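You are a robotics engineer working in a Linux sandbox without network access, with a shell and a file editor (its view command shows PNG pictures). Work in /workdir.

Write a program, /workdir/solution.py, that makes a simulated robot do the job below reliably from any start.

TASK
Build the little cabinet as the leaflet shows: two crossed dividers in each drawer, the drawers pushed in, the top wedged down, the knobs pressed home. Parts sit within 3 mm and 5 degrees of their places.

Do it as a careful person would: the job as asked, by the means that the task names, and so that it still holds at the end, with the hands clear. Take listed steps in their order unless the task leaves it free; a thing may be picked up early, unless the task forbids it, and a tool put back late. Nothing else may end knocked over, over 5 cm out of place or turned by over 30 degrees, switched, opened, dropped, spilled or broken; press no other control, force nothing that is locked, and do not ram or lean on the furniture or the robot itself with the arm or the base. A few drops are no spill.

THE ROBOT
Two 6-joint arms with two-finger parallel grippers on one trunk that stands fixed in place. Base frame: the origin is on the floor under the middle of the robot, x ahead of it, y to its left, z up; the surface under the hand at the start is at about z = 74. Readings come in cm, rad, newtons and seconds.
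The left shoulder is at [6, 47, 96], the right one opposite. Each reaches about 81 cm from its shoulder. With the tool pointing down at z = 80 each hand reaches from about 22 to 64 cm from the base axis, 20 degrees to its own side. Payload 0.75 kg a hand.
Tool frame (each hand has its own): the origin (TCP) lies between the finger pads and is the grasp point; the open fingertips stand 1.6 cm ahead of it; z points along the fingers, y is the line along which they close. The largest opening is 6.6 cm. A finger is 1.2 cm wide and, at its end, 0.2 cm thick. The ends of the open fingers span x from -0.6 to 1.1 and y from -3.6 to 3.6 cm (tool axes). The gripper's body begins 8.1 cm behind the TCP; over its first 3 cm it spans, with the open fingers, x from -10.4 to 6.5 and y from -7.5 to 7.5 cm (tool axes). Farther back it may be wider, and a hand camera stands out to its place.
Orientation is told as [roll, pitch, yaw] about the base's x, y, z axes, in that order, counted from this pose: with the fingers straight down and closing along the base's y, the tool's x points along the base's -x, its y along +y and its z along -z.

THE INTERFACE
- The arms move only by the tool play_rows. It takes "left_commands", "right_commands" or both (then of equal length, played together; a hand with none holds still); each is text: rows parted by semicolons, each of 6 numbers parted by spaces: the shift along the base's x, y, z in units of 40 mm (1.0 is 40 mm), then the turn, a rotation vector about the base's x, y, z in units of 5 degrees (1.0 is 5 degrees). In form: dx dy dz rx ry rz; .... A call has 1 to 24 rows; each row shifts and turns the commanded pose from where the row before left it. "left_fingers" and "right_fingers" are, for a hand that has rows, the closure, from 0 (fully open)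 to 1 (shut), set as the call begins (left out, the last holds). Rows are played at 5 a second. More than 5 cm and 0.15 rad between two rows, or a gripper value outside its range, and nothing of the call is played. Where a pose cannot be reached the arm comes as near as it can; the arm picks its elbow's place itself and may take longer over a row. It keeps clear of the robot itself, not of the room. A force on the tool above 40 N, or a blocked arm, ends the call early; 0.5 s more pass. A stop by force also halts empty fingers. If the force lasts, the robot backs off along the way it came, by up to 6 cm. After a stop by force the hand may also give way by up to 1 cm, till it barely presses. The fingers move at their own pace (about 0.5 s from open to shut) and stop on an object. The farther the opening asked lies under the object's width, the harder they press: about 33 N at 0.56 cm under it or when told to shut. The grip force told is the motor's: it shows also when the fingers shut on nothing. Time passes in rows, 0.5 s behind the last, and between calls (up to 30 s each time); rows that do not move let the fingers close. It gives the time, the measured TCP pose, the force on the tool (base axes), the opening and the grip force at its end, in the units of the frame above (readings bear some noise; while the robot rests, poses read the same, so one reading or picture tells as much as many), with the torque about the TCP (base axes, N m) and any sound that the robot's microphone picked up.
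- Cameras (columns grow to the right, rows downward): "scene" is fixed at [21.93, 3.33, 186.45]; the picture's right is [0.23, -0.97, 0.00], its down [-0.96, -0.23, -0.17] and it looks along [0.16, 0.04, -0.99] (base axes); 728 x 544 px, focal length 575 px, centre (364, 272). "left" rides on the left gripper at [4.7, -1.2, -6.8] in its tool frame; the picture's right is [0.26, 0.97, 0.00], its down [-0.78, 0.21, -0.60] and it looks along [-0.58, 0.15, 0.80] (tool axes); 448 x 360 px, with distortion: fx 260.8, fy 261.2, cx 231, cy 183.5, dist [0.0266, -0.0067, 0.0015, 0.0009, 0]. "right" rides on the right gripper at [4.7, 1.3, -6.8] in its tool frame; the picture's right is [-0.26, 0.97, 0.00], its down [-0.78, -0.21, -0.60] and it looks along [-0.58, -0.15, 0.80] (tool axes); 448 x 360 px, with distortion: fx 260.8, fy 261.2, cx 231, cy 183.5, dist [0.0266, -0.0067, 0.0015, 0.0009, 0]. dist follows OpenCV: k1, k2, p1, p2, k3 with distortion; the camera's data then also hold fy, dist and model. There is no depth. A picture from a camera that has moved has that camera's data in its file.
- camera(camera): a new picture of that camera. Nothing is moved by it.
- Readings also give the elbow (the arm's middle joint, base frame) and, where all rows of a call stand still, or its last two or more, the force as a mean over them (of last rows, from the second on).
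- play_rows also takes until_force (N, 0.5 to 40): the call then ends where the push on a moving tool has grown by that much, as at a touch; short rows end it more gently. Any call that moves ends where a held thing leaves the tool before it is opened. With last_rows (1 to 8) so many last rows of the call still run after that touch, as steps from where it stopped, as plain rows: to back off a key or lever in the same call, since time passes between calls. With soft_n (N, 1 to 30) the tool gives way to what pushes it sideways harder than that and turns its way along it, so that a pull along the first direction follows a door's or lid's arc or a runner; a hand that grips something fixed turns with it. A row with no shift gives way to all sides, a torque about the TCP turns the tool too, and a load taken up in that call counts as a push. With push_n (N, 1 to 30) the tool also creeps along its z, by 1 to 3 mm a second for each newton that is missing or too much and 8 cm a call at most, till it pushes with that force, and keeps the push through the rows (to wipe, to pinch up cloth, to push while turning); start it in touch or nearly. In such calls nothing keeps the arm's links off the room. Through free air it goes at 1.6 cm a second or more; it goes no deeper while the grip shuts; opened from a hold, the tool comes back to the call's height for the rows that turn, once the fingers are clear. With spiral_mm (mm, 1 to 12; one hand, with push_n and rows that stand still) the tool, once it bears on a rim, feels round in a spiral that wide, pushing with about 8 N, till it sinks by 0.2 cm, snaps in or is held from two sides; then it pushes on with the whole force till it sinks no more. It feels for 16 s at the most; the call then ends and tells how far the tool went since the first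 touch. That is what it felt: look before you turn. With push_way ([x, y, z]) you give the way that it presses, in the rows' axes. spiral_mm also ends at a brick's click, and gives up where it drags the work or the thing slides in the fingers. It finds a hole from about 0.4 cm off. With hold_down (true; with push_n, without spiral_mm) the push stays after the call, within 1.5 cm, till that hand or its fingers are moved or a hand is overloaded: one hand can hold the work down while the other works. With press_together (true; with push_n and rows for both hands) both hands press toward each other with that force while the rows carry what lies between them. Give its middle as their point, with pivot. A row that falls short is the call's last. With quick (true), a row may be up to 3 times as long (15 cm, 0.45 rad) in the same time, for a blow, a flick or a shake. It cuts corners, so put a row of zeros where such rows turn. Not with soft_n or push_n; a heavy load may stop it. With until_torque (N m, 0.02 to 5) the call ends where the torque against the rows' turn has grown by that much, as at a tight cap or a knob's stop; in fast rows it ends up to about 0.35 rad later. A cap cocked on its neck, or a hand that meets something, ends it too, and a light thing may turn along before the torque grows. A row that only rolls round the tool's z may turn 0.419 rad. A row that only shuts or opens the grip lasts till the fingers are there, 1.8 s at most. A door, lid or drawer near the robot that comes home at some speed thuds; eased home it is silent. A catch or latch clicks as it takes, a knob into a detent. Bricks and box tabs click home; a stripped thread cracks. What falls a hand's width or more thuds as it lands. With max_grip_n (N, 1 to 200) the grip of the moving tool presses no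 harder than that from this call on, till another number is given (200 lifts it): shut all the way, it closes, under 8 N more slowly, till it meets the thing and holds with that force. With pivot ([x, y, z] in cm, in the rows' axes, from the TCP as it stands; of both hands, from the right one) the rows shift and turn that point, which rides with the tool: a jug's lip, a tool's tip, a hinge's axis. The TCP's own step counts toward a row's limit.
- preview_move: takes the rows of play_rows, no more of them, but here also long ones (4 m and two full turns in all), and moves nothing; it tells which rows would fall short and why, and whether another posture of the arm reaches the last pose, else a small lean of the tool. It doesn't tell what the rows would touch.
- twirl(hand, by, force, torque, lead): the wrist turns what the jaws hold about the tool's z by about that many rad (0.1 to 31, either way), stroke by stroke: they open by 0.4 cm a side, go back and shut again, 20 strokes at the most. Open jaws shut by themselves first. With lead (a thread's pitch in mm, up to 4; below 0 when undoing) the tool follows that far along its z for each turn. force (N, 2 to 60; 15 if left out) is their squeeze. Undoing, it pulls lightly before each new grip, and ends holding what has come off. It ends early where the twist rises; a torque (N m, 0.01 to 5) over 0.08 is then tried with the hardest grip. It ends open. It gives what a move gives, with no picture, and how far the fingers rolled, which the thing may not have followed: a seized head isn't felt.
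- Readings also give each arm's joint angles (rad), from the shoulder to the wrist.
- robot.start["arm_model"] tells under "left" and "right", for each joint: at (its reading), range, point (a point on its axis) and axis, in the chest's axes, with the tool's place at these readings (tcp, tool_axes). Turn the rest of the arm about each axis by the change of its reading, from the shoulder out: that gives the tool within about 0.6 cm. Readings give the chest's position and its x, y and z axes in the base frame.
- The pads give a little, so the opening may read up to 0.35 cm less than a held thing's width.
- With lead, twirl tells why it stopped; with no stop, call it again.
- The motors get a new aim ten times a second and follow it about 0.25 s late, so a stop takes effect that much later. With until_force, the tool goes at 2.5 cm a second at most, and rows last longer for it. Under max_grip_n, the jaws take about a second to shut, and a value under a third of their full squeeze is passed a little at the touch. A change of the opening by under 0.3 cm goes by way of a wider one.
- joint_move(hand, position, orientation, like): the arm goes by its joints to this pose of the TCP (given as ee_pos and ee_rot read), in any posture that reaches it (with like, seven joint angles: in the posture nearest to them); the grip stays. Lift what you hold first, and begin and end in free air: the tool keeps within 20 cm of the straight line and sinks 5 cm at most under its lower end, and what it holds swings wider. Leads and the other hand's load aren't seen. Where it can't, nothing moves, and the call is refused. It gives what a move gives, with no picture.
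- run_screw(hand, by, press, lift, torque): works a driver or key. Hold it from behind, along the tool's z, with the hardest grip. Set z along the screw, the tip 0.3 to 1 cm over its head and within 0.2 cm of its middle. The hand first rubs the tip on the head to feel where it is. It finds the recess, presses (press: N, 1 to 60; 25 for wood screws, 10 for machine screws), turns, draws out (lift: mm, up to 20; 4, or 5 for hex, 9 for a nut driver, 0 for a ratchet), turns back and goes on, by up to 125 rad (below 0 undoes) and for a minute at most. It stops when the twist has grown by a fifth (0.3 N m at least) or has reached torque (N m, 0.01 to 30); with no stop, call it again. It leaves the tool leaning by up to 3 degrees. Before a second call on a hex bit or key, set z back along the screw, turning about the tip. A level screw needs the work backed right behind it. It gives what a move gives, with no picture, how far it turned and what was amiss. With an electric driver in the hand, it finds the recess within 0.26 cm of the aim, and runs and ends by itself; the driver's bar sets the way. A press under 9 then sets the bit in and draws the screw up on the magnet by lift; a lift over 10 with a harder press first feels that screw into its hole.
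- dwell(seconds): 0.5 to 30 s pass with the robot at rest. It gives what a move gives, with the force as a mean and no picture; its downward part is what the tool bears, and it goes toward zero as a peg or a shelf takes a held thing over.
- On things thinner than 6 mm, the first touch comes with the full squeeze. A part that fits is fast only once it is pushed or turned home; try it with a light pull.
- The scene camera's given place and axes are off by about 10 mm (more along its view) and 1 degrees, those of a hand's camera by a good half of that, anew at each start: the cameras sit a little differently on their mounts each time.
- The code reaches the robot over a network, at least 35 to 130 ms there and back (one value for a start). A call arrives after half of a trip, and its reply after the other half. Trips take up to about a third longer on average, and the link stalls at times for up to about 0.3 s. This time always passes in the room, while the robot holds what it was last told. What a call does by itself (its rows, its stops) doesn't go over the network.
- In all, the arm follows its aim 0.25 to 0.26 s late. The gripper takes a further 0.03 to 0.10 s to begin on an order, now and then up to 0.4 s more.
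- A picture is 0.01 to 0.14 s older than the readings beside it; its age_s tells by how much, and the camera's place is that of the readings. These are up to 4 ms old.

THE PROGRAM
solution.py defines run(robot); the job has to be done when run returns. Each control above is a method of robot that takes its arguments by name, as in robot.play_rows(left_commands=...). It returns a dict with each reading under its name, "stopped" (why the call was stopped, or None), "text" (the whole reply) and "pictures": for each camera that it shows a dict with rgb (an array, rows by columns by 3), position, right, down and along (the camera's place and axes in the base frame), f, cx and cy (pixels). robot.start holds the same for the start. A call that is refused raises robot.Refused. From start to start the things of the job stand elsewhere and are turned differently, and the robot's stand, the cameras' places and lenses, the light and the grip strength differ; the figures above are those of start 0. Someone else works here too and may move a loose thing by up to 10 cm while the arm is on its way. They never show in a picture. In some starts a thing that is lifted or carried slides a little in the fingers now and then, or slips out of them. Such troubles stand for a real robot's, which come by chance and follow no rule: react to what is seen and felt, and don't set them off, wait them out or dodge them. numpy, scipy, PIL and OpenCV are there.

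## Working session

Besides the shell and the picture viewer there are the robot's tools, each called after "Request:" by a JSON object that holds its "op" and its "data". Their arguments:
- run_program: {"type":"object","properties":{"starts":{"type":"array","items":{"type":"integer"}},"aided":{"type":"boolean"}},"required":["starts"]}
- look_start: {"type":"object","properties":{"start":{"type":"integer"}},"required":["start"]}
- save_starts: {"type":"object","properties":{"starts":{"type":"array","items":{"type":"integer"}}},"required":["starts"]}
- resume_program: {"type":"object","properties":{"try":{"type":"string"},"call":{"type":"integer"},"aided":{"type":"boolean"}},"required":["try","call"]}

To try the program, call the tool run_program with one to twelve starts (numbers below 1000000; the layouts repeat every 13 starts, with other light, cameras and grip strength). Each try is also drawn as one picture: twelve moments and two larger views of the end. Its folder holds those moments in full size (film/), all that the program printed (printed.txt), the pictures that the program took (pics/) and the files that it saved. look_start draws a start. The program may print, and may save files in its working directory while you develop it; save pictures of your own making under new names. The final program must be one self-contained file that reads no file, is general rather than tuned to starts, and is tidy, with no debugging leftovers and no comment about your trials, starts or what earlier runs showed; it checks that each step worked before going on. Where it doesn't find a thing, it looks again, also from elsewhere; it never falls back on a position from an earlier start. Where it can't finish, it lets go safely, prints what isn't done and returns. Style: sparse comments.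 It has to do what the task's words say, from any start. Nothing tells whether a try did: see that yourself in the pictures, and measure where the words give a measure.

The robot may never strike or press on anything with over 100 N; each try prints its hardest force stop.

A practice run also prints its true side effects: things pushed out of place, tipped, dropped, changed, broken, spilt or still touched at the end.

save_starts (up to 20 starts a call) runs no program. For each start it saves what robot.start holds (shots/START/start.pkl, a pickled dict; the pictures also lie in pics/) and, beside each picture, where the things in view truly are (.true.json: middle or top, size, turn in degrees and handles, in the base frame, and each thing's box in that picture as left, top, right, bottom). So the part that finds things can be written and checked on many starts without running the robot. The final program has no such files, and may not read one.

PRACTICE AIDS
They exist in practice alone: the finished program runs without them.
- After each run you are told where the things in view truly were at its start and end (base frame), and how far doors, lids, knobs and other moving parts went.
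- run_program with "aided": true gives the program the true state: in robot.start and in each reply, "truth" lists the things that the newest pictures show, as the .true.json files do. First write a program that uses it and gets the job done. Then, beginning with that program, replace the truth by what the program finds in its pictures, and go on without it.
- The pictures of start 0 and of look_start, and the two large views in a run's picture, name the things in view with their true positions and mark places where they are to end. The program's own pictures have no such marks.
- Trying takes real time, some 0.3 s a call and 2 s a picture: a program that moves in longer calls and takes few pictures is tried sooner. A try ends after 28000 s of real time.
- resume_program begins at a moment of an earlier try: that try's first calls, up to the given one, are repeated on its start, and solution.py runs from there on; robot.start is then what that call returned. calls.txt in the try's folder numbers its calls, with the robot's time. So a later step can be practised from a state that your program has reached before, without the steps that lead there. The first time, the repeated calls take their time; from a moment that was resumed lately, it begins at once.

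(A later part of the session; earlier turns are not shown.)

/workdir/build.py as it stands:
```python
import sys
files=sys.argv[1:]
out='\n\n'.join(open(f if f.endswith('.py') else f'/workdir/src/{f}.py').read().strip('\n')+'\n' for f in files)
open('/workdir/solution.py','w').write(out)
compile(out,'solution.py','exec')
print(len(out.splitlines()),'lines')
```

Request:
{"op": "run_program", "data": {"starts": [112,42,40,45,31,103,52,54,56,59,61,62]}}

```text
start 112: the program ran to its end; ended at 1614 s after 960 calls; force stops 0; side effects: none; picture: runs/045_start112/film.png
truly, at the start (base frame, cm): cabinet foot middle [49.1, 0.2, 75.1], turned 176.0 degrees; cabinet side middle [46.3, -12.9, 83.7], turned -90.0 degrees; cabinet side middle [46.3, -19.1, 83.7], turned -90.0 degrees; cabinet back middle [46.3, -24.7, 81.0], turned 0.0 degrees; cabinet top middle [30.5, -20.1, 76.0], turned -91.0 degrees; tusk wedge middle [40.0, -44.0, 74.6], turned 98.0 degrees; tusk wedge middle [24.2, -45.2, 74.6], turned -65.0 degrees; drawer box middle [26.9, 21.7, 75.8], turned -100.0 degrees; long divider middle [25.6, 39.0, 76.1], turned -90.0 degrees; short divider middle [30.0, 39.0, 76.1], turned -90.0 degrees; drawer box middle [41.1, 22.3, 75.8], turned -98.0 degrees; long divider middle [34.6, 39.0, 76.1], turned -90.0 degrees; short divider middle [39.0, 39.0, 76.1], turned -90.0 degrees; drawer box middle [54.2, 17.5, 75.8], turned -96.0 degrees; long divider middle [43.6, 39.0, 76.1], turned -90.0 degrees; short divider middle [48.0, 39.0, 76.1], turned -90.0 degrees
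truly, at the end (base frame, cm): cabinet foot middle [43.3, 2.9, 75.1], turned 109.0 degrees; cabinet side middle [41.1, 9.4, 83.7], turned -71.0 degrees; cabinet side middle [45.5, -3.5, 83.7], turned -71.0 degrees; cabinet top middle [43.2, 3.0, 91.2], turned -71.0 degrees; tusk wedge middle [40.9, 10.1, 91.0], turned 109.0 degrees; tusk wedge middle [45.6, -4.1, 91.0], turned -71.0 degrees; drawer box middle [42.9, 2.8, 87.2], turned -71.0 degrees; drawer box middle [42.9, 2.8, 78.0], turned -71.0 degrees; drawer box middle [42.9, 2.8, 82.6], turned -71.0 degrees; drawer knob middle [37.7, 1.0, 82.9], turned 112.0 degrees; drawer knob middle [37.7, 1.0, 78.2], turned 110.0 degrees; drawer knob middle [37.7, 1.0, 87.5], turned 108.0 degrees
begin 79; foot 60; sideL 36; sideR 45; back 107; div0l 32; div0s 31; div1l 42; div1s 32; div2l 49; div2s 41; drawer0 80; drawer1 85; drawer2 92; top 56; wedge1 169; wedge-1 75; knob0 128; (the knob does not snap home) knob1 210; knob2 128; check 23;

start 42: the program ran to its end; ended at 1612 s after 982 calls; force stops 0; side effects: none; picture: runs/045_start42/film.png
truly, at the start (base frame, cm): cabinet foot middle [46.5, 4.1, 75.1], turned -24.0 degrees; cabinet side middle [51.3, -12.8, 83.7], turned -90.0 degrees; cabinet side middle [51.3, -19.1, 83.7], turned -90.0 degrees; cabinet back middle [51.3, -24.7, 81.0], turned 0.0 degrees; cabinet top middle [35.2, -18.8, 76.0], turned -92.0 degrees; tusk wedge middle [30.3, -48.2, 74.6], turned -16.0 degrees; tusk wedge middle [53.9, -38.1, 74.6], turned 92.0 degrees; drawer box middle [30.5, 23.7, 75.8], turned -91.0 degrees; long divider middle [30.5, 39.0, 76.1], turned -90.0 degrees; short divider middle [35.0, 39.0, 76.1], turned -90.0 degrees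; drawer box middle [43.2, 23.4, 75.8], turned -85.0 degrees; long divider middle [39.5, 39.0, 76.1], turned -90.0 degrees; short divider middle [44.0, 39.0, 76.1], turned -90.0 degrees; drawer box middle [60.9, 23.8, 75.8], turned -91.0 degrees; long divider middle [48.5, 39.0, 76.1], turned -90.0 degrees; short divider middle [53.0, 39.0, 76.1], turned -90.0 degrees
truly, at the end (base frame, cm): cabinet foot middle [44.4, 2.8, 75.1], turned -100.0 degrees; cabinet side middle [45.7, 9.5, 83.7], turned -100.0 degrees; cabinet side middle [43.3, -4.0, 83.7], turned -100.0 degrees; cabinet top middle [44.4, 2.8, 91.2], turned -100.0 degrees; tusk wedge middle [43.1, -4.6, 91.0], turned -100.0 degrees; tusk wedge middle [45.7, 10.1, 91.0], turned 80.0 degrees; drawer box middle [44.0, 2.9, 82.6], turned -100.0 degrees; drawer box middle [44.0, 2.9, 78.0], turned -100.0 degrees; drawer box middle [44.0, 2.8, 87.2], turned -100.0 degrees; drawer knob middle [38.7, 3.8, 87.5], turned -76.0 degrees; drawer knob middle [38.7, 3.9, 82.8], turned 78.0 degrees; drawer knob middle [38.7, 3.9, 78.2], turned -99.0 degrees
begin 83; foot 74; sideL 70; sideR 30; back 59; div0l 45; div0s 42; div1l 39; div1s 44; div2l 43; div2s 42; drawer0 83; (the drawer sticks) drawer1 115; drawer2 72; top 46; wedge1 120; wedge-1 66; knob0 164; knob1 172; knob2 156; check 34;

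start 40: the program ran to its end; ended at 1974 s after 1180 calls; force stops 3, the hardest at 48 N; side effects: none; picture: runs/045_start40/film.png
truly, at the start (base frame, cm): cabinet foot middle [41.8, 2.0, 75.1], turned -177.0 degrees; cabinet side middle [56.3, -12.9, 83.7], turned -90.0 degrees; cabinet side middle [56.3, -19.1, 83.7], turned -90.0 degrees; cabinet back middle [56.3, -24.7, 81.0], turned 0.0 degrees; cabinet top middle [38.8, -18.2, 76.0], turned -98.0 degrees; tusk wedge middle [31.4, -32.4, 74.6], turned 164.0 degrees; tusk wedge middle [51.1, -43.8, 74.6], turned 157.0 degrees; drawer box middle [38.2, 20.7, 75.8], turned -93.0 degrees; long divider middle [35.6, 39.0, 76.1], turned -90.0 degrees; short divider middle [40.0, 39.0, 76.1], turned -90.0 degrees; drawer box middle [50.8, 20.2, 75.8], turned -83.0 degrees; long divider middle [44.6, 39.0, 76.1], turned -90.0 degrees; short divider middle [49.0, 39.0, 76.1], turned -90.0 degrees; drawer box middle [63.2, 22.5, 75.8], turned -90.0 degrees; long divider middle [53.6, 39.0, 76.1], turned -90.0 degrees; short divider middle [58.0, 39.0, 76.1], turned -90.0 degrees
truly, at the end (base frame, cm): cabinet foot middle [42.9, 4.5, 75.1], turned 70.0 degrees; cabinet side middle [45.2, 11.0, 83.7], turned -110.0 degrees; cabinet side middle [40.6, -1.9, 83.7], turned -110.0 degrees; cabinet top middle [43.0, 4.6, 91.2], turned -110.0 degrees; tusk wedge middle [40.4, -2.5, 91.1], turned -110.0 degrees; tusk wedge middle [45.5, 11.7, 91.0], turned 70.0 degrees; drawer box middle [42.4, 4.7, 78.0], turned -110.0 degrees; drawer box middle [42.4, 4.7, 82.6], turned -109.0 degrees; drawer box middle [42.4, 4.7, 87.2], turned -110.0 degrees; drawer knob middle [37.3, 6.6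, 82.9], turned -114.0 degrees; drawer knob middle [37.3, 6.5, 87.5], turned 70.0 degrees; drawer knob middle [37.0, 6.7, 78.1], turned 50.0 degrees
begin 80; (the foot has been moved) foot 92; sideL 44; sideR 29; back 54; div0l 45; div0s 35; div1l 36; div1s 40; div2l 71; div2s 38; drawer0 65; drawer1 63; drawer2 60; top 38; wedge1 122; wedge-1 80; (the knob does not snap home) (a move failed: stopped in row 7 (left hand): the force on the tool passed its limit at 48 N (the readings are from after the stop); the commanded pose is now the measured one) (the knob does not snap home) (a move failed: stopped in row 5 (left hand): the force on the tool passed its limit at 43 N (the readings are from after the stop); the commanded pose is now the measured one) (the knob does not snap home) (the knob does not snap home) (the knob does not snap home) knob0 TROUBLE the knob does not snap home; (the knob does not snap home) (the foot has been moved) (the left arm cannot reach) (the knob does not snap home) (a move failed: stopped in row 6 (left hand): the force on the tool passed its limit at 47 N (the readings are from after the stop); the commanded pose is now the measured one) knob1 345; knob2 138; check 30;

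start 45: the program ran to its end; ended at 1435 s after 887 calls; force stops 0; side effects: none; picture: runs/045_start45/film.png
truly, at the start (base frame, cm): cabinet foot middle [45.5, 1.9, 75.1], turned 1.0 degrees; cabinet side middle [46.3, -12.8, 83.7], turned -90.0 degrees; cabinet side middle [46.3, -19.1, 83.7], turned -90.0 degrees; cabinet back middle [46.3, -24.7, 81.0], turned 0.0 degrees; cabinet top middle [28.9, -20.7, 76.0], turned -96.0 degrees; tusk wedge middle [44.4, -43.7, 74.6], turned 94.0 degrees; tusk wedge middle [25.3, -44.4, 74.6], turned -114.0 degrees; drawer box middle [26.3, 14.5, 75.8], turned -94.0 degrees; long divider middle [25.5, 39.0, 76.1], turned -90.0 degrees; short divider middle [30.0, 39.0, 76.1], turned -90.0 degrees; drawer box middle [38.3, 22.9, 75.8], turned -86.0 degrees; long divider middle [34.5, 39.0, 76.1], turned -90.0 degrees; short divider middle [39.0, 39.0, 76.1], turned -90.0 degrees; drawer box middle [57.7, 20.0, 75.8], turned -73.0 degrees; long divider middle [43.5, 39.0, 76.1], turned -90.0 degrees; short divider middle [48.0, 39.0, 76.1], turned -90.0 degrees
truly, at the end (base frame, cm): cabinet foot middle [44.0, 1.0, 75.1], turned -80.0 degrees; cabinet side middle [42.9, 7.8, 83.7], turned -80.0 degrees; cabinet side middle [45.2, -5.7, 83.7], turned -80.0 degrees; cabinet top middle [44.0, 1.0, 91.2], turned 100.0 degrees; tusk wedge middle [42.7, 8.3, 91.0], turned 100.0 degrees; tusk wedge middle [45.4, -6.3, 91.0], turned -81.0 degrees; drawer box middle [43.5, 1.0, 87.2], turned -80.0 degrees; drawer box middle [43.6, 0.9, 78.0], turned -80.0 degrees; drawer box middle [43.6, 0.9, 82.6], turned -80.0 degrees; drawer knob middle [38.2, 0.0, 78.3], turned 88.0 degrees; drawer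 knob middle [38.2, 0.0, 87.5], turned -78.0 degrees; drawer knob middle [38.2, 0.0, 82.8], turned 93.0 degrees
begin 78; foot 58; sideL 48; sideR 40; back 58; div0l 42; div0s 37; div1l 33; div1s 33; div2l 48; div2s 40; drawer0 82; drawer1 71; drawer2 56; top 56; (the wedge is not where it was) wedge1 159; wedge-1 121; knob0 100; knob1 111; (the knob is not where it was) knob2 131; check 21;

start 31: the program ran to its end; ended at 1820 s after 934 calls; force stops 0; side effects: none; picture: runs/045_start31/film.png
truly, at the start (base frame, cm): cabinet foot middle [41.0, 9.1, 75.1], turned -153.0 degrees; cabinet side middle [51.3, -7.9, 83.7], turned -90.0 degrees; cabinet side middle [51.3, -14.1, 83.7], turned -90.0 degrees; cabinet back middle [51.3, -19.7, 81.0], turned 0.0 degrees; cabinet top middle [32.7, -14.7, 76.0], turned -91.0 degrees; tusk wedge middle [59.3, 5.8, 74.6], turned 142.0 degrees; tusk wedge middle [63.2, -4.7, 74.6], turned 179.0 degrees; drawer box middle [34.0, 29.0, 75.8], turned -88.0 degrees; long divider middle [30.6, 44.0, 76.1], turned -90.0 degrees; short divider middle [35.0, 44.0, 76.1], turned -90.0 degrees; drawer box middle [45.5, 27.5, 75.8], turned -90.0 degrees; long divider middle [39.6, 44.0, 76.1], turned -90.0 degrees; short divider middle [44.0, 44.0, 76.1], turned -90.0 degrees; drawer box middle [57.4, 28.2, 75.8], turned -92.0 degrees; long divider middle [48.6, 44.0, 76.1], turned -90.0 degrees; short divider middle [53.0, 44.0, 76.1], turned -90.0 degrees
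truly, at the end (base frame, cm): cabinet foot middle [42.1, 9.1, 75.1], turned 76.0 degrees; cabinet side middle [43.8, 15.7, 83.7], turned -104.0 degrees; cabinet side middle [40.3, 2.5, 83.7], turned -104.0 degrees; cabinet top middle [42.1, 9.2, 91.2], turned -105.0 degrees; tusk wedge middle [44.0, 16.3, 91.0], turned 75.0 degrees; tusk wedge middle [64.4, -4.7, 74.6], turned -148.0 degrees; drawer box middle [41.6, 9.2, 78.0], turned -105.0 degrees; drawer box middle [41.6, 9.2, 82.6], turned -105.0 degrees; drawer knob middle [70.8, -27.8, 74.9], turned -114.0 degrees; drawer knob middle [50.2, -24.7, 74.9], turned 74.0 degrees; drawer knob middle [54.6, -22.9, 75.5], turned -70.0 degrees
begin 78; foot 96; sideL 45; sideR 44; back 104; div0l 52; div0s 35; div1l 43; div1s 42; div2l 44; div2s 34; drawer0 78; drawer1 61; drawer2 68; top 46; wedge1 61; (the wedge has been moved) (no grip brings the wedge to its place) (no grip brings the wedge to its place) (no grip brings the wedge to its place) (no grip brings the wedge to its place) (no grip brings the wedge to its place) (no grip brings the wedge to its place) wedge-1 TROUBLE no grip brings the wedge to its place; (the fingers missed the knob) (the fingers missed the knob) (the fingers missed the knob) (the fingers missed the knob) (the fingers missed the knob) (the fingers missed the knob) (the fingers missed the knob) knob0 TROUBLE the fingers missed the knob; (the fingers missed the knob) (the fingers missed the knob) (the knob is not where it was) knob1 CRASH 
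(the knob is not where it was) (no grip brings the knob to its place) knob2 CRASH 
(no grip brings the wedge to its place) (no grip brings the wedge to its place) check CRASH

start 103: the program ran to its end; ended at 1941 s after 1298 calls; force stops 0; side effects: none; picture: runs/045_start103/film.png
truly, at the start (base frame, cm): cabinet foot middle [57.5, 12.2, 75.1], turned 9.0 degrees; cabinet side middle [56.3, -2.8, 83.7], turned -90.0 degrees; cabinet side middle [56.3, -9.1, 83.7], turned -90.0 degrees; cabinet back middle [56.3, -14.7, 81.0], turned 0.0 degrees; cabinet top middle [39.4, -9.1, 76.0], turned 76.0 degrees; tusk wedge middle [48.5, -33.4, 74.6], turned -173.0 degrees; tusk wedge middle [68.1, -20.0, 74.6], turned -147.0 degrees; drawer box middle [38.6, 31.4, 75.8], turned -94.0 degrees; long divider middle [35.5, 49.0, 76.1], turned -90.0 degrees; short divider middle [40.0, 49.0, 76.1], turned -90.0 degrees; drawer box middle [50.8, 29.1, 75.8], turned -92.0 degrees; long divider middle [44.5, 49.0, 76.1], turned -90.0 degrees; short divider middle [49.0, 49.0, 76.1], turned -90.0 degrees; drawer box middle [64.2, 32.3, 75.8], turned -97.0 degrees; long divider middle [53.5, 49.0, 76.1], turned -90.0 degrees; short divider middle [58.0, 49.0, 76.1], turned -90.0 degrees
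truly, at the end (base frame, cm): cabinet foot middle [42.3, 13.0, 75.1], turned 82.0 degrees; cabinet side middle [43.3, 19.7, 83.7], turned -98.0 degrees; cabinet side middle [41.4, 6.2, 83.7], turned -98.0 degrees; cabinet top middle [42.3, 13.0, 91.2], turned 82.0 degrees; tusk wedge middle [43.3, 20.3, 91.0], turned 82.0 degrees; tusk wedge middle [41.3, 5.6, 91.0], turned -99.0 degrees; drawer box middle [41.9, 13.0, 82.6], turned -98.0 degrees; drawer box middle [41.8, 13.1, 78.0], turned -98.0 degrees; drawer box middle [41.9, 13.0, 87.2], turned -98.0 degrees; drawer knob middle [36.5, 13.8, 82.9], turned -100.0 degrees; drawer knob middle [36.5, 13.8, 87.5], turned -99.0 degrees; drawer knob middle [36.5, 13.9, 78.2], turned -97.0 degrees; small frame middle [40.3, -78.0, 76.3], turned -90.0 degrees
begin 98; foot 61; sideL 47; sideR 36; (the back sticks) back 142; div0l 63; div0s 34; div1l 27; div1s 27; div2l 51; div2s 26; drawer0 81; (the drawer sticks) (the drawer sticks) (the drawer sticks) (the drawer sticks) (the drawer sticks) drawer1 375; drawer2 69; top 78; wedge1 132; (the wedge sticks) wedge-1 98; knob0 135; knob1 162; knob2 141; check 42;

start 52: the program ran to its end; ended at 1489 s after 927 calls; force stops 0; side effects: none; picture: runs/045_start52/film.png
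truly, at the start (base frame, cm): cabinet foot middle [51.0, 7.7, 75.1], turned 78.0 degrees; cabinet side middle [51.3, -7.9, 83.7], turned -90.0 degrees; cabinet side middle [51.3, -14.1, 83.7], turned -90.0 degrees; cabinet back middle [51.3, -19.7, 81.0], turned 0.0 degrees; cabinet top middle [33.0, -11.1, 76.0], turned -95.0 degrees; tusk wedge middle [54.0, -30.4, 74.6], turned -61.0 degrees; tusk wedge middle [47.3, -37.9, 74.6], turned -6.0 degrees; drawer box middle [32.4, 26.7, 75.8], turned -96.0 degrees; long divider middle [30.6, 44.0, 76.1], turned -90.0 degrees; short divider middle [35.0, 44.0, 76.1], turned -90.0 degrees; drawer box middle [44.5, 28.1, 75.8], turned -91.0 degrees; long divider middle [39.6, 44.0, 76.1], turned -90.0 degrees; short divider middle [44.0, 44.0, 76.1], turned -90.0 degrees; drawer box middle [56.5, 28.2, 75.8], turned -92.0 degrees; long divider middle [48.6, 44.0, 76.1], turned -90.0 degrees; short divider middle [53.0, 44.0, 76.1], turned -90.0 degrees
truly, at the end (base frame, cm): cabinet foot middle [45.7, 8.6, 75.1], turned 79.0 degrees; cabinet side middle [47.0, 15.3, 83.7], turned -101.0 degrees; cabinet side middle [44.4, 1.8, 83.7], turned -101.0 degrees; cabinet top middle [45.6, 8.5, 91.2], turned -101.0 degrees; tusk wedge middle [47.0, 15.8, 91.0], turned 80.0 degrees; tusk wedge middle [44.3, 1.3, 91.0], turned -101.0 degrees; drawer box middle [45.0, 8.7, 78.0], turned -101.0 degrees; drawer box middle [45.3, 8.6, 82.6], turned -101.0 degrees; drawer box middle [45.3, 8.6, 87.2], turned -101.0 degrees; drawer knob middle [39.9, 9.6, 87.5], turned 77.0 degrees; drawer knob middle [39.8, 9.7, 78.2], turned -102.0 degrees; drawer knob middle [39.9, 9.6, 82.9], turned -95.0 degrees; small frame middle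 [35.3, -83.0, 76.3], turned -90.0 degrees
begin 97; foot 76; sideL 38; sideR 42; back 98; div0l 44; div0s 40; div1l 73; div1s 43; div2l 30; div2s 34; drawer0 73; drawer1 64; drawer2 61; top 50; wedge1 130; wedge-1 66; knob0 69; knob1 158; knob2 155; check 37;

start 54: the program ran to its end; ended at 1641 s after 1048 calls; force stops 0; side effects: none; picture: runs/045_start54/film.png
truly, at the start (base frame, cm): cabinet foot middle [45.1, 6.9, 75.1], turned -82.0 degrees; cabinet side middle [51.3, -7.9, 83.7], turned -90.0 degrees; cabinet side middle [51.3, -14.1, 83.7], turned -90.0 degrees; cabinet back middle [51.3, -19.7, 81.0], turned 0.0 degrees; cabinet top middle [34.2, -15.9, 76.0], turned -87.0 degrees; tusk wedge middle [62.3, -24.1, 74.6], turned 17.0 degrees; tusk wedge middle [62.6, 10.8, 74.6], turned -61.0 degrees; drawer box middle [31.8, 26.3, 75.8], turned -81.0 degrees; long divider middle [30.6, 44.0, 76.1], turned -90.0 degrees; short divider middle [35.0, 44.0, 76.1], turned -90.0 degrees; drawer box middle [44.8, 25.9, 75.8], turned -86.0 degrees; long divider middle [39.6, 44.0, 76.1], turned -90.0 degrees; short divider middle [44.0, 44.0, 76.1], turned -90.0 degrees; drawer box middle [60.5, 27.6, 75.8], turned -91.0 degrees; long divider middle [48.6, 44.0, 76.1], turned -90.0 degrees; short divider middle [53.0, 44.0, 76.1], turned -90.0 degrees
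truly, at the end (base frame, cm): cabinet foot middle [45.4, 5.7, 75.1], turned -86.0 degrees; cabinet side middle [45.0, 12.6, 83.7], turned -86.0 degrees; cabinet side middle [45.9, -1.1, 83.7], turned -86.0 degrees; cabinet top middle [45.4, 5.8, 91.2], turned -86.0 degrees; tusk wedge middle [45.8, -1.6, 91.0], turned -87.0 degrees; tusk wedge middle [44.9, 13.1, 91.0], turned 94.0 degrees; drawer box middle [45.0, 5.7, 78.0], turned -86.0 degrees; drawer box middle [45.0, 5.7, 87.2], turned -86.0 degrees; drawer box middle [45.0, 5.8, 82.6], turned -86.0 degrees; drawer knob middle [39.6, 5.3, 87.5], turned -66.0 degrees; drawer knob middle [39.5, 5.4, 82.9], turned 113.0 degrees; drawer knob middle [39.6, 5.4, 78.2], turned -87.0 degrees; small frame middle [35.3, -83.0, 76.3], turned -90.0 degrees
begin 80; foot 52; sideL 44; sideR 52; back 101; div0l 38; div0s 37; div1l 45; div1s 41; (the long divider sticks) div2l 110; div2s 33; (the drawer sticks) drawer0 98; drawer1 62; drawer2 68; top 42; wedge1 119; wedge-1 112; knob0 149; knob1 153; knob2 154; check 34;

start 56: the program ran to its end; ended at 2228 s after 1076 calls; force stops 4, the hardest at 40 N; side effects: cb drawer0 on the floor; cb long2 on the floor; cb cross2 on the floor; picture: runs/045_start56/film.png
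truly, at the start (base frame, cm): cabinet foot middle [42.3, 7.9, 75.1], turned 63.0 degrees; cabinet side middle [51.3, -7.9, 83.7], turned -90.0 degrees; cabinet side middle [51.3, -14.1, 83.7], turned -90.0 degrees; cabinet back middle [51.3, -19.7, 81.0], turned 0.0 degrees; cabinet top middle [34.1, -15.0, 76.0], turned -90.0 degrees; tusk wedge middle [65.7, -19.2, 74.6], turned -130.0 degrees; tusk wedge middle [56.9, 3.7, 74.6], turned 7.0 degrees; drawer box middle [31.7, 29.1, 75.8], turned -96.0 degrees; long divider middle [30.6, 44.0, 76.1], turned -90.0 degrees; short divider middle [35.0, 44.0, 76.1], turned -90.0 degrees; drawer box middle [45.0, 27.7, 75.8], turned -89.0 degrees; long divider middle [39.6, 44.0, 76.1], turned -90.0 degrees; short divider middle [44.0, 44.0, 76.1], turned -90.0 degrees; drawer box middle [58.2, 27.5, 75.8], turned -90.0 degrees; long divider middle [48.6, 44.0, 76.1], turned -90.0 degrees; short divider middle [53.0, 44.0, 76.1], turned -90.0 degrees
truly, at the end (base frame, cm): cabinet foot middle [43.8, 7.6, 75.1], turned 79.0 degrees; cabinet side middle [45.2, 14.3, 83.7], turned -101.0 degrees; cabinet side middle [42.6, 0.9, 83.7], turned -102.0 degrees; cabinet back middle [48.5, 6.7, 82.6], turned 79.0 degrees; cabinet top middle [43.9, 7.6, 91.2], turned -102.0 degrees; tusk wedge middle [45.4, 15.0, 91.0], turned 78.0 degrees; tusk wedge middle [56.9, 3.7, 74.6], turned 7.0 degrees; drawer box middle [43.4, 7.7, 82.6], turned -101.0 degrees; drawer box middle [43.4, 7.7, 78.0], turned -102.0 degrees; drawer knob middle [38.1, 8.8, 78.2], turned 42.0 degrees; drawer knob middle [47.8, -37.3, 75.5], turned 3.0 degrees; drawer knob middle [38.1, 8.8, 82.8], turned 78.0 degrees; small frame middle [35.3,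 -83.0, 76.3], turned -90.0 degrees
begin 79; foot 49; sideL 35; sideR 52; back 106; div0l 63; div0s 36; div1l 43; div1s 28; div2l 32; div2s 39; drawer0 64; drawer1 63; (a move failed: stopped in row 14 (left hand): the held thing left the tool; the commanded pose is now the measured one) (the foot is not where it was) (the foot is not where it was) (the foot is not where it was) (the foot is not where it was) (the foot is not where it was) (the foot is not where it was) drawer2 TROUBLE the foot is not where it was; top 53; wedge1 130; (no grip brings the wedge to its place) (no grip brings the wedge to its place) (no grip brings the wedge to its place) (no grip brings the wedge to its place) (no grip brings the wedge to its place) (no grip brings the wedge to its place) (no grip brings the wedge to its place) wedge-1 TROUBLE no grip brings the wedge to its place; knob0 161; knob1 160; (the knob is not where it was) (no grip brings the knob to its place) (no grip brings the knob to its place) (no grip brings the knob to its place) (a move failed: stopped in row 11 (left hand): the force on the tool passed its limit at 40 N (the readings are from after the stop); the commanded pose is now the measured one) (a move failed: stopped in row 11 (left hand): the force on the tool passed its limit at 40 N (the readings are from after the stop); the commanded pose is now the measured one) (a move failed: stopped in row 12 (left hand): the force on the tool passed its limit at 40 N (the readings are from after the stop); the commanded pose is now the measured one) knob2 TROUBLE a move failed: stopped in row 10 (left hand): the force on the tool passed its limit at 40 N (the readings are from after the stop); the commanded pose is now the measured one; (no grip brings the wedge to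 its place) (no grip brings the wedge to its place) (no grip brings the wedge to its place) (no grip brings the wedge to its place) (no grip brings the wedge to its place) (no grip brings the wedge to its place) check CRASH

start 59: the program ran to its end; ended at 1484 s after 907 calls; force stops 0; side effects: none; picture: runs/045_start59/film.png
truly, at the start (base frame, cm): cabinet foot middle [38.8, 2.4, 75.1], turned -66.0 degrees; cabinet side middle [56.3, -12.9, 83.7], turned -90.0 degrees; cabinet side middle [56.3, -19.1, 83.7], turned -90.0 degrees; cabinet back middle [56.3, -24.7, 81.0], turned 0.0 degrees; cabinet top middle [38.6, -22.8, 76.0], turned -85.0 degrees; tusk wedge middle [44.4, -45.8, 74.6], turned -31.0 degrees; tusk wedge middle [57.6, -31.0, 74.6], turned 51.0 degrees; drawer box middle [37.5, 23.0, 75.8], turned -87.0 degrees; long divider middle [35.6, 39.0, 76.1], turned -90.0 degrees; short divider middle [40.0, 39.0, 76.1], turned -90.0 degrees; drawer box middle [49.9, 23.7, 75.8], turned -95.0 degrees; long divider middle [44.6, 39.0, 76.1], turned -90.0 degrees; short divider middle [49.0, 39.0, 76.1], turned -90.0 degrees; drawer box middle [63.4, 22.0, 75.8], turned -94.0 degrees; long divider middle [53.6, 39.0, 76.1], turned -90.0 degrees; short divider middle [58.0, 39.0, 76.1], turned -90.0 degrees
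truly, at the end (base frame, cm): cabinet foot middle [41.3, 3.0, 75.1], turned -89.0 degrees; cabinet side middle [41.3, 9.9, 83.7], turned -89.0 degrees; cabinet side middle [41.5, -3.8, 83.7], turned -89.0 degrees; cabinet top middle [41.3, 3.0, 91.2], turned -89.0 degrees; tusk wedge middle [41.4, -4.3, 91.0], turned -89.0 degrees; tusk wedge middle [41.2, 10.5, 91.0], turned 91.0 degrees; drawer box middle [40.9, 3.1, 78.0], turned -89.0 degrees; drawer box middle [40.9, 3.0, 82.6], turned -89.0 degrees; drawer box middle [40.9, 3.1, 87.2], turned -89.0 degrees; drawer knob middle [35.5, 3.0, 78.2], turned 95.0 degrees; drawer knob middle [35.5, 3.1, 87.5], turned 81.0 degrees; drawer knob middle [35.5, 2.9, 82.9], turned -90.0 degrees
begin 82; foot 56; sideL 41; sideR 27; back 56; div0l 41; div0s 45; div1l 38; div1s 36; div2l 72; div2s 47; drawer0 62; drawer1 66; drawer2 68; (the top has been moved) top 64; wedge1 119; wedge-1 113; knob0 167; knob1 148; knob2 98; check 25;

start 61: the program ran to its end; ended at 2492 s after 2241 calls; force stops 9, the hardest at 46 N; side effects: none; picture: runs/045_start61/film.png
truly, at the start (base frame, cm): cabinet foot middle [36.3, 3.6, 75.1], turned -35.0 degrees; cabinet side middle [46.3, -12.8, 83.7], turned -90.0 degrees; cabinet side middle [46.3, -19.1, 83.7], turned -90.0 degrees; cabinet back middle [46.3, -24.7, 81.0], turned 0.0 degrees; cabinet top middle [27.0, -21.2, 76.0], turned -92.0 degrees; tusk wedge middle [32.7, -47.8, 74.6], turned 5.0 degrees; tusk wedge middle [46.4, -49.4, 74.6], turned 9.0 degrees; drawer box middle [25.5, 22.6, 75.8], turned -91.0 degrees; long divider middle [25.5, 39.0, 76.1], turned -90.0 degrees; short divider middle [30.0, 39.0, 76.1], turned -90.0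 degrees; drawer box middle [40.0, 23.1, 75.8], turned -80.0 degrees; long divider middle [34.5, 39.0, 76.1], turned -90.0 degrees; short divider middle [39.0, 39.0, 76.1], turned -90.0 degrees; drawer box middle [52.7, 22.4, 75.8], turned -88.0 degrees; long divider middle [43.5, 39.0, 76.1], turned -90.0 degrees; short divider middle [48.0, 39.0, 76.1], turned -90.0 degrees
truly, at the end (base frame, cm): cabinet foot middle [41.1, -0.3, 75.1], turned -93.0 degrees; cabinet side middle [41.7, 7.2, 83.8], turned -93.0 degrees; cabinet side middle [40.6, -7.9, 84.0], turned -93.0 degrees; cabinet back middle [26.8, -54.6, 74.3], turned -32.0 degrees; cabinet top middle [27.0, -21.2, 76.0], turned -92.0 degrees; tusk wedge middle [32.7, -47.8, 74.6], turned 5.0 degrees; tusk wedge middle [46.4, -49.4, 74.6], turned 9.0 degrees; drawer box middle [52.0, -1.9, 79.1], turned -80.0 degrees; long divider middle [36.7, -0.3, 78.1], turned 87.0 degrees; short divider middle [36.7, -0.3, 78.1], turned 177.0 degrees; drawer box middle [43.2, -0.7, 82.4], turned -88.0 degrees; long divider middle [43.6, -0.6, 82.2], turned 92.0 degrees; short divider middle [43.7, -0.6, 82.2], turned -5.0 degrees; drawer box middle [36.3, -0.2, 78.0], turned -93.0 degrees; drawer knob middle [64.5, -28.6, 75.5], turned -27.0 degrees; drawer knob middle [41.8, -33.5, 75.5], turned -118.0 degrees
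oes not enter) back TROUBLE the back does not enter; div0l 40; div0s 38; div1l 40; div1s 35; div2l 57; div2s 33; (the right arm finds no free way) (the back does not enter) (the back does not enter) (the back does not enter) (the back does not enter) (the back does not enter) (the back does not enter) drawer0 TROUBLE the back does not enter; drawer1 81; drawer2 92; (the right arm finds no free way) (the back does not enter) (the back does not enter) (the back does not enter) (the back does not enter) (the back does not enter) (a move failed: stopped in row 3 (right hand): the force on the tool passed its limit at 46 N (the readings are from after the stop); the commanded pose is now the measured one) top TROUBLE a move failed: stopped in row 3 (right hand): the force on the tool passed its limit at 40 N (the readings are from after the stop); the commanded pose is now the measured one; (a move failed: stopped in row 3 (left hand): the force on the tool passed its limit at 41 N (the readings are from after the stop); the commanded pose is now the measured one) (the back does not enter) (the back does not enter) (a move failed: stopped in row 3 (right hand): the force on the tool passed its limit at 40 N (the readings are from after the stop); the commanded pose is now the measured one) (a move failed: stopped in row 4 (right hand): the force on the tool passed its limit at 40 N (the readings are from after the stop); the commanded pose is now the measured one) (a move failed: stopped in row 4 (right hand): the force on the tool passed its limit at 40 N (the readings are from after the stop); the commanded pose is now the measured one) (the back does not enter) wedge1 CRASH 
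(no wedge is to be seen) (the back does not enter) wedge-1 CRASH 
(a move failed: stopped in row 10 (left hand): the force on the tool passed its limit at 40 N (the readings are from after the stop); the commanded pose is now the measured one) (the back does not enter) knob0 CRASH 
(the right arm finds no free way) (a move failed: stopped in row 4 (right hand): the force on the tool passed its limit at 41 N (the readings are from after the stop); the commanded pose is now the measured one) knob1 CRASH 
(the right arm finds no free way) (the back does not enter) knob2 CRASH 
(the foot has been moved) (a move failed: stopped in row 3 (right hand): the force on the tool passed its limit at 40 N (the readings are from after the stop); the commanded pose is now the measured one) check CRASH

start 62: the program ran to its end; ended at 1701 s after 1009 calls; force stops 0; side effects: none; picture: runs/045_start62/film.png
truly, at the start (base frame, cm): cabinet foot middle [49.7, 4.9, 75.1], turned 96.0 degrees; cabinet side middle [51.3, -7.9, 83.7], turned -90.0 degrees; cabinet side middle [51.3, -14.1, 83.7], turned -90.0 degrees; cabinet back middle [51.3, -19.7, 81.0], turned 0.0 degrees; cabinet top middle [34.5, -10.7, 76.0], turned -89.0 degrees; tusk wedge middle [49.9, -30.9, 74.6], turned -76.0 degrees; tusk wedge middle [28.1, -33.1, 74.6], turned 126.0 degrees; drawer box middle [32.6, 28.5, 75.8], turned -92.0 degrees; long divider middle [30.6, 44.0, 76.1], turned -90.0 degrees; short divider middle [35.0, 44.0, 76.1], turned -90.0 degrees; drawer box middle [46.5, 28.0, 75.8], turned -92.0 degrees; long divider middle [39.6, 44.0, 76.1], turned -90.0 degrees; short divider middle [44.0, 44.0, 76.1], turned -90.0 degrees; drawer box middle [60.8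, 26.0, 75.8], turned -116.0 degrees; long divider middle [48.6, 44.0, 76.1], turned -90.0 degrees; short divider middle [53.0, 44.0, 76.1], turned -90.0 degrees
truly, at the end (base frame, cm): cabinet foot middle [50.4, 9.5, 75.1], turned 93.0 degrees; cabinet side middle [50.0, 16.3, 83.7], turned -87.0 degrees; cabinet side middle [50.8, 2.7, 83.7], turned -87.0 degrees; cabinet top middle [50.4, 9.4, 91.2], turned -87.0 degrees; tusk wedge middle [49.9, 17.0, 91.0], turned 93.0 degrees; tusk wedge middle [50.8, 2.0, 91.0], turned -87.0 degrees; drawer box middle [50.0, 9.4, 82.6], turned -87.0 degrees; drawer box middle [49.9, 9.5, 78.0], turned -87.0 degrees; drawer box middle [50.0, 9.5, 87.2], turned -87.0 degrees; drawer knob middle [44.6, 9.2, 82.8], turned -86.0 degrees; drawer knob middle [44.6, 9.2, 78.2], turned 92.0 degrees; drawer knob middle [44.6, 9.3, 87.5], turned -100.0 degrees; small frame middle [35.3, -83.0, 76.3], turned -90.0 degrees
begin 81; foot 51; sideL 49; sideR 40; back 102; div0l 42; div0s 33; div1l 40; div1s 31; div2l 38; div2s 57; drawer0 85; drawer1 63; drawer2 67; top 55; (the wedge does not go home) wedge1 159; (the wedge has slid in the fingers) (the wedge has slid in the fingers) wedge-1 221; knob0 149; knob1 146; knob2 149; check 30;
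```

```bash
cd /workdir; ls; ls runs | tail -20; wc -l src/*.py; cat mk.sh
```

```text
build.py
cfg.json
dev.py
dims.py
e.py
e1.py
e2.py
e3.py
e4.py
e5.py
e6.py
e7.py
ed.py
knobviews.pkl
mall.sh
mk.sh
mock.py
o0.txt
o1.txt
old
pics
pv.py
runs
sheet.py
shots
show.py
solution.py
spots.pkl
src
src_bak_0040
src_bak_0310
src_bak_0445
src_bak_0640
src_bak_0830
src_bak_0935
src_bak_2320
start0
t10.py
t11.py
t12.py
t13.py
t14.py
t15.py
t16.py
t17.py
t18.py
t19.py
t20.py
t21.py
t22.py
t23.py
t24.py
t30.py
t31.py
t32.py
t33.py
t34.py
t35.py
t36.py
t37.py
t38.py
t39.py
t40.py
t41.py
t42.py
t43.py
t44.py
t45.py
t46.py
t47.py
t48.py
t48b.py
t49.py
t5.py
t50.py
t51.py
t52.py
t53.py
t54.py
t55.py
t56.py
t57.py
t58.py
t59.py
t6.py
t60.py
t61.py
t62.py
t63.py
t64.py
t65.py
t66.py
t67.py
t68.py
t69.py
t7.py
t70.py
t71.py
t72.py
t73.py
t74.py
t75.py
t76.py
t77.py
t8.py
t9.py
v
x1.py
x2.py
x3.py
x4.py
x5.py
x_dev.py
044_start35
044_start38
044_start39
044_start40
044_start41
044_start42
044_start45
044_start47
045_start103
045_start112
045_start31
045_start40
045_start42
045_start45
045_start52
045_start54
045_start56
045_start59
045_start61
045_start62
   124 src/a_geom.py
    45 src/b_kin.py
   143 src/c_shape.py
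    98 src/d_parts.py
   302 src/e_vision.py
   307 src/f_find.py
   173 src/g_arm.py
   297 src/h_bench.py
   276 src/i_survey.py
   333 src/j_plan.py
   496 src/k_hands.py
   107 src/l_press.py
   223 src/m_job.py
    28 src/n_run.py
  2952 total
#!/bin/bash
cd /workdir; python3 build.py $(cd src; ls *.py | sed 's/.py//') "$@"
```

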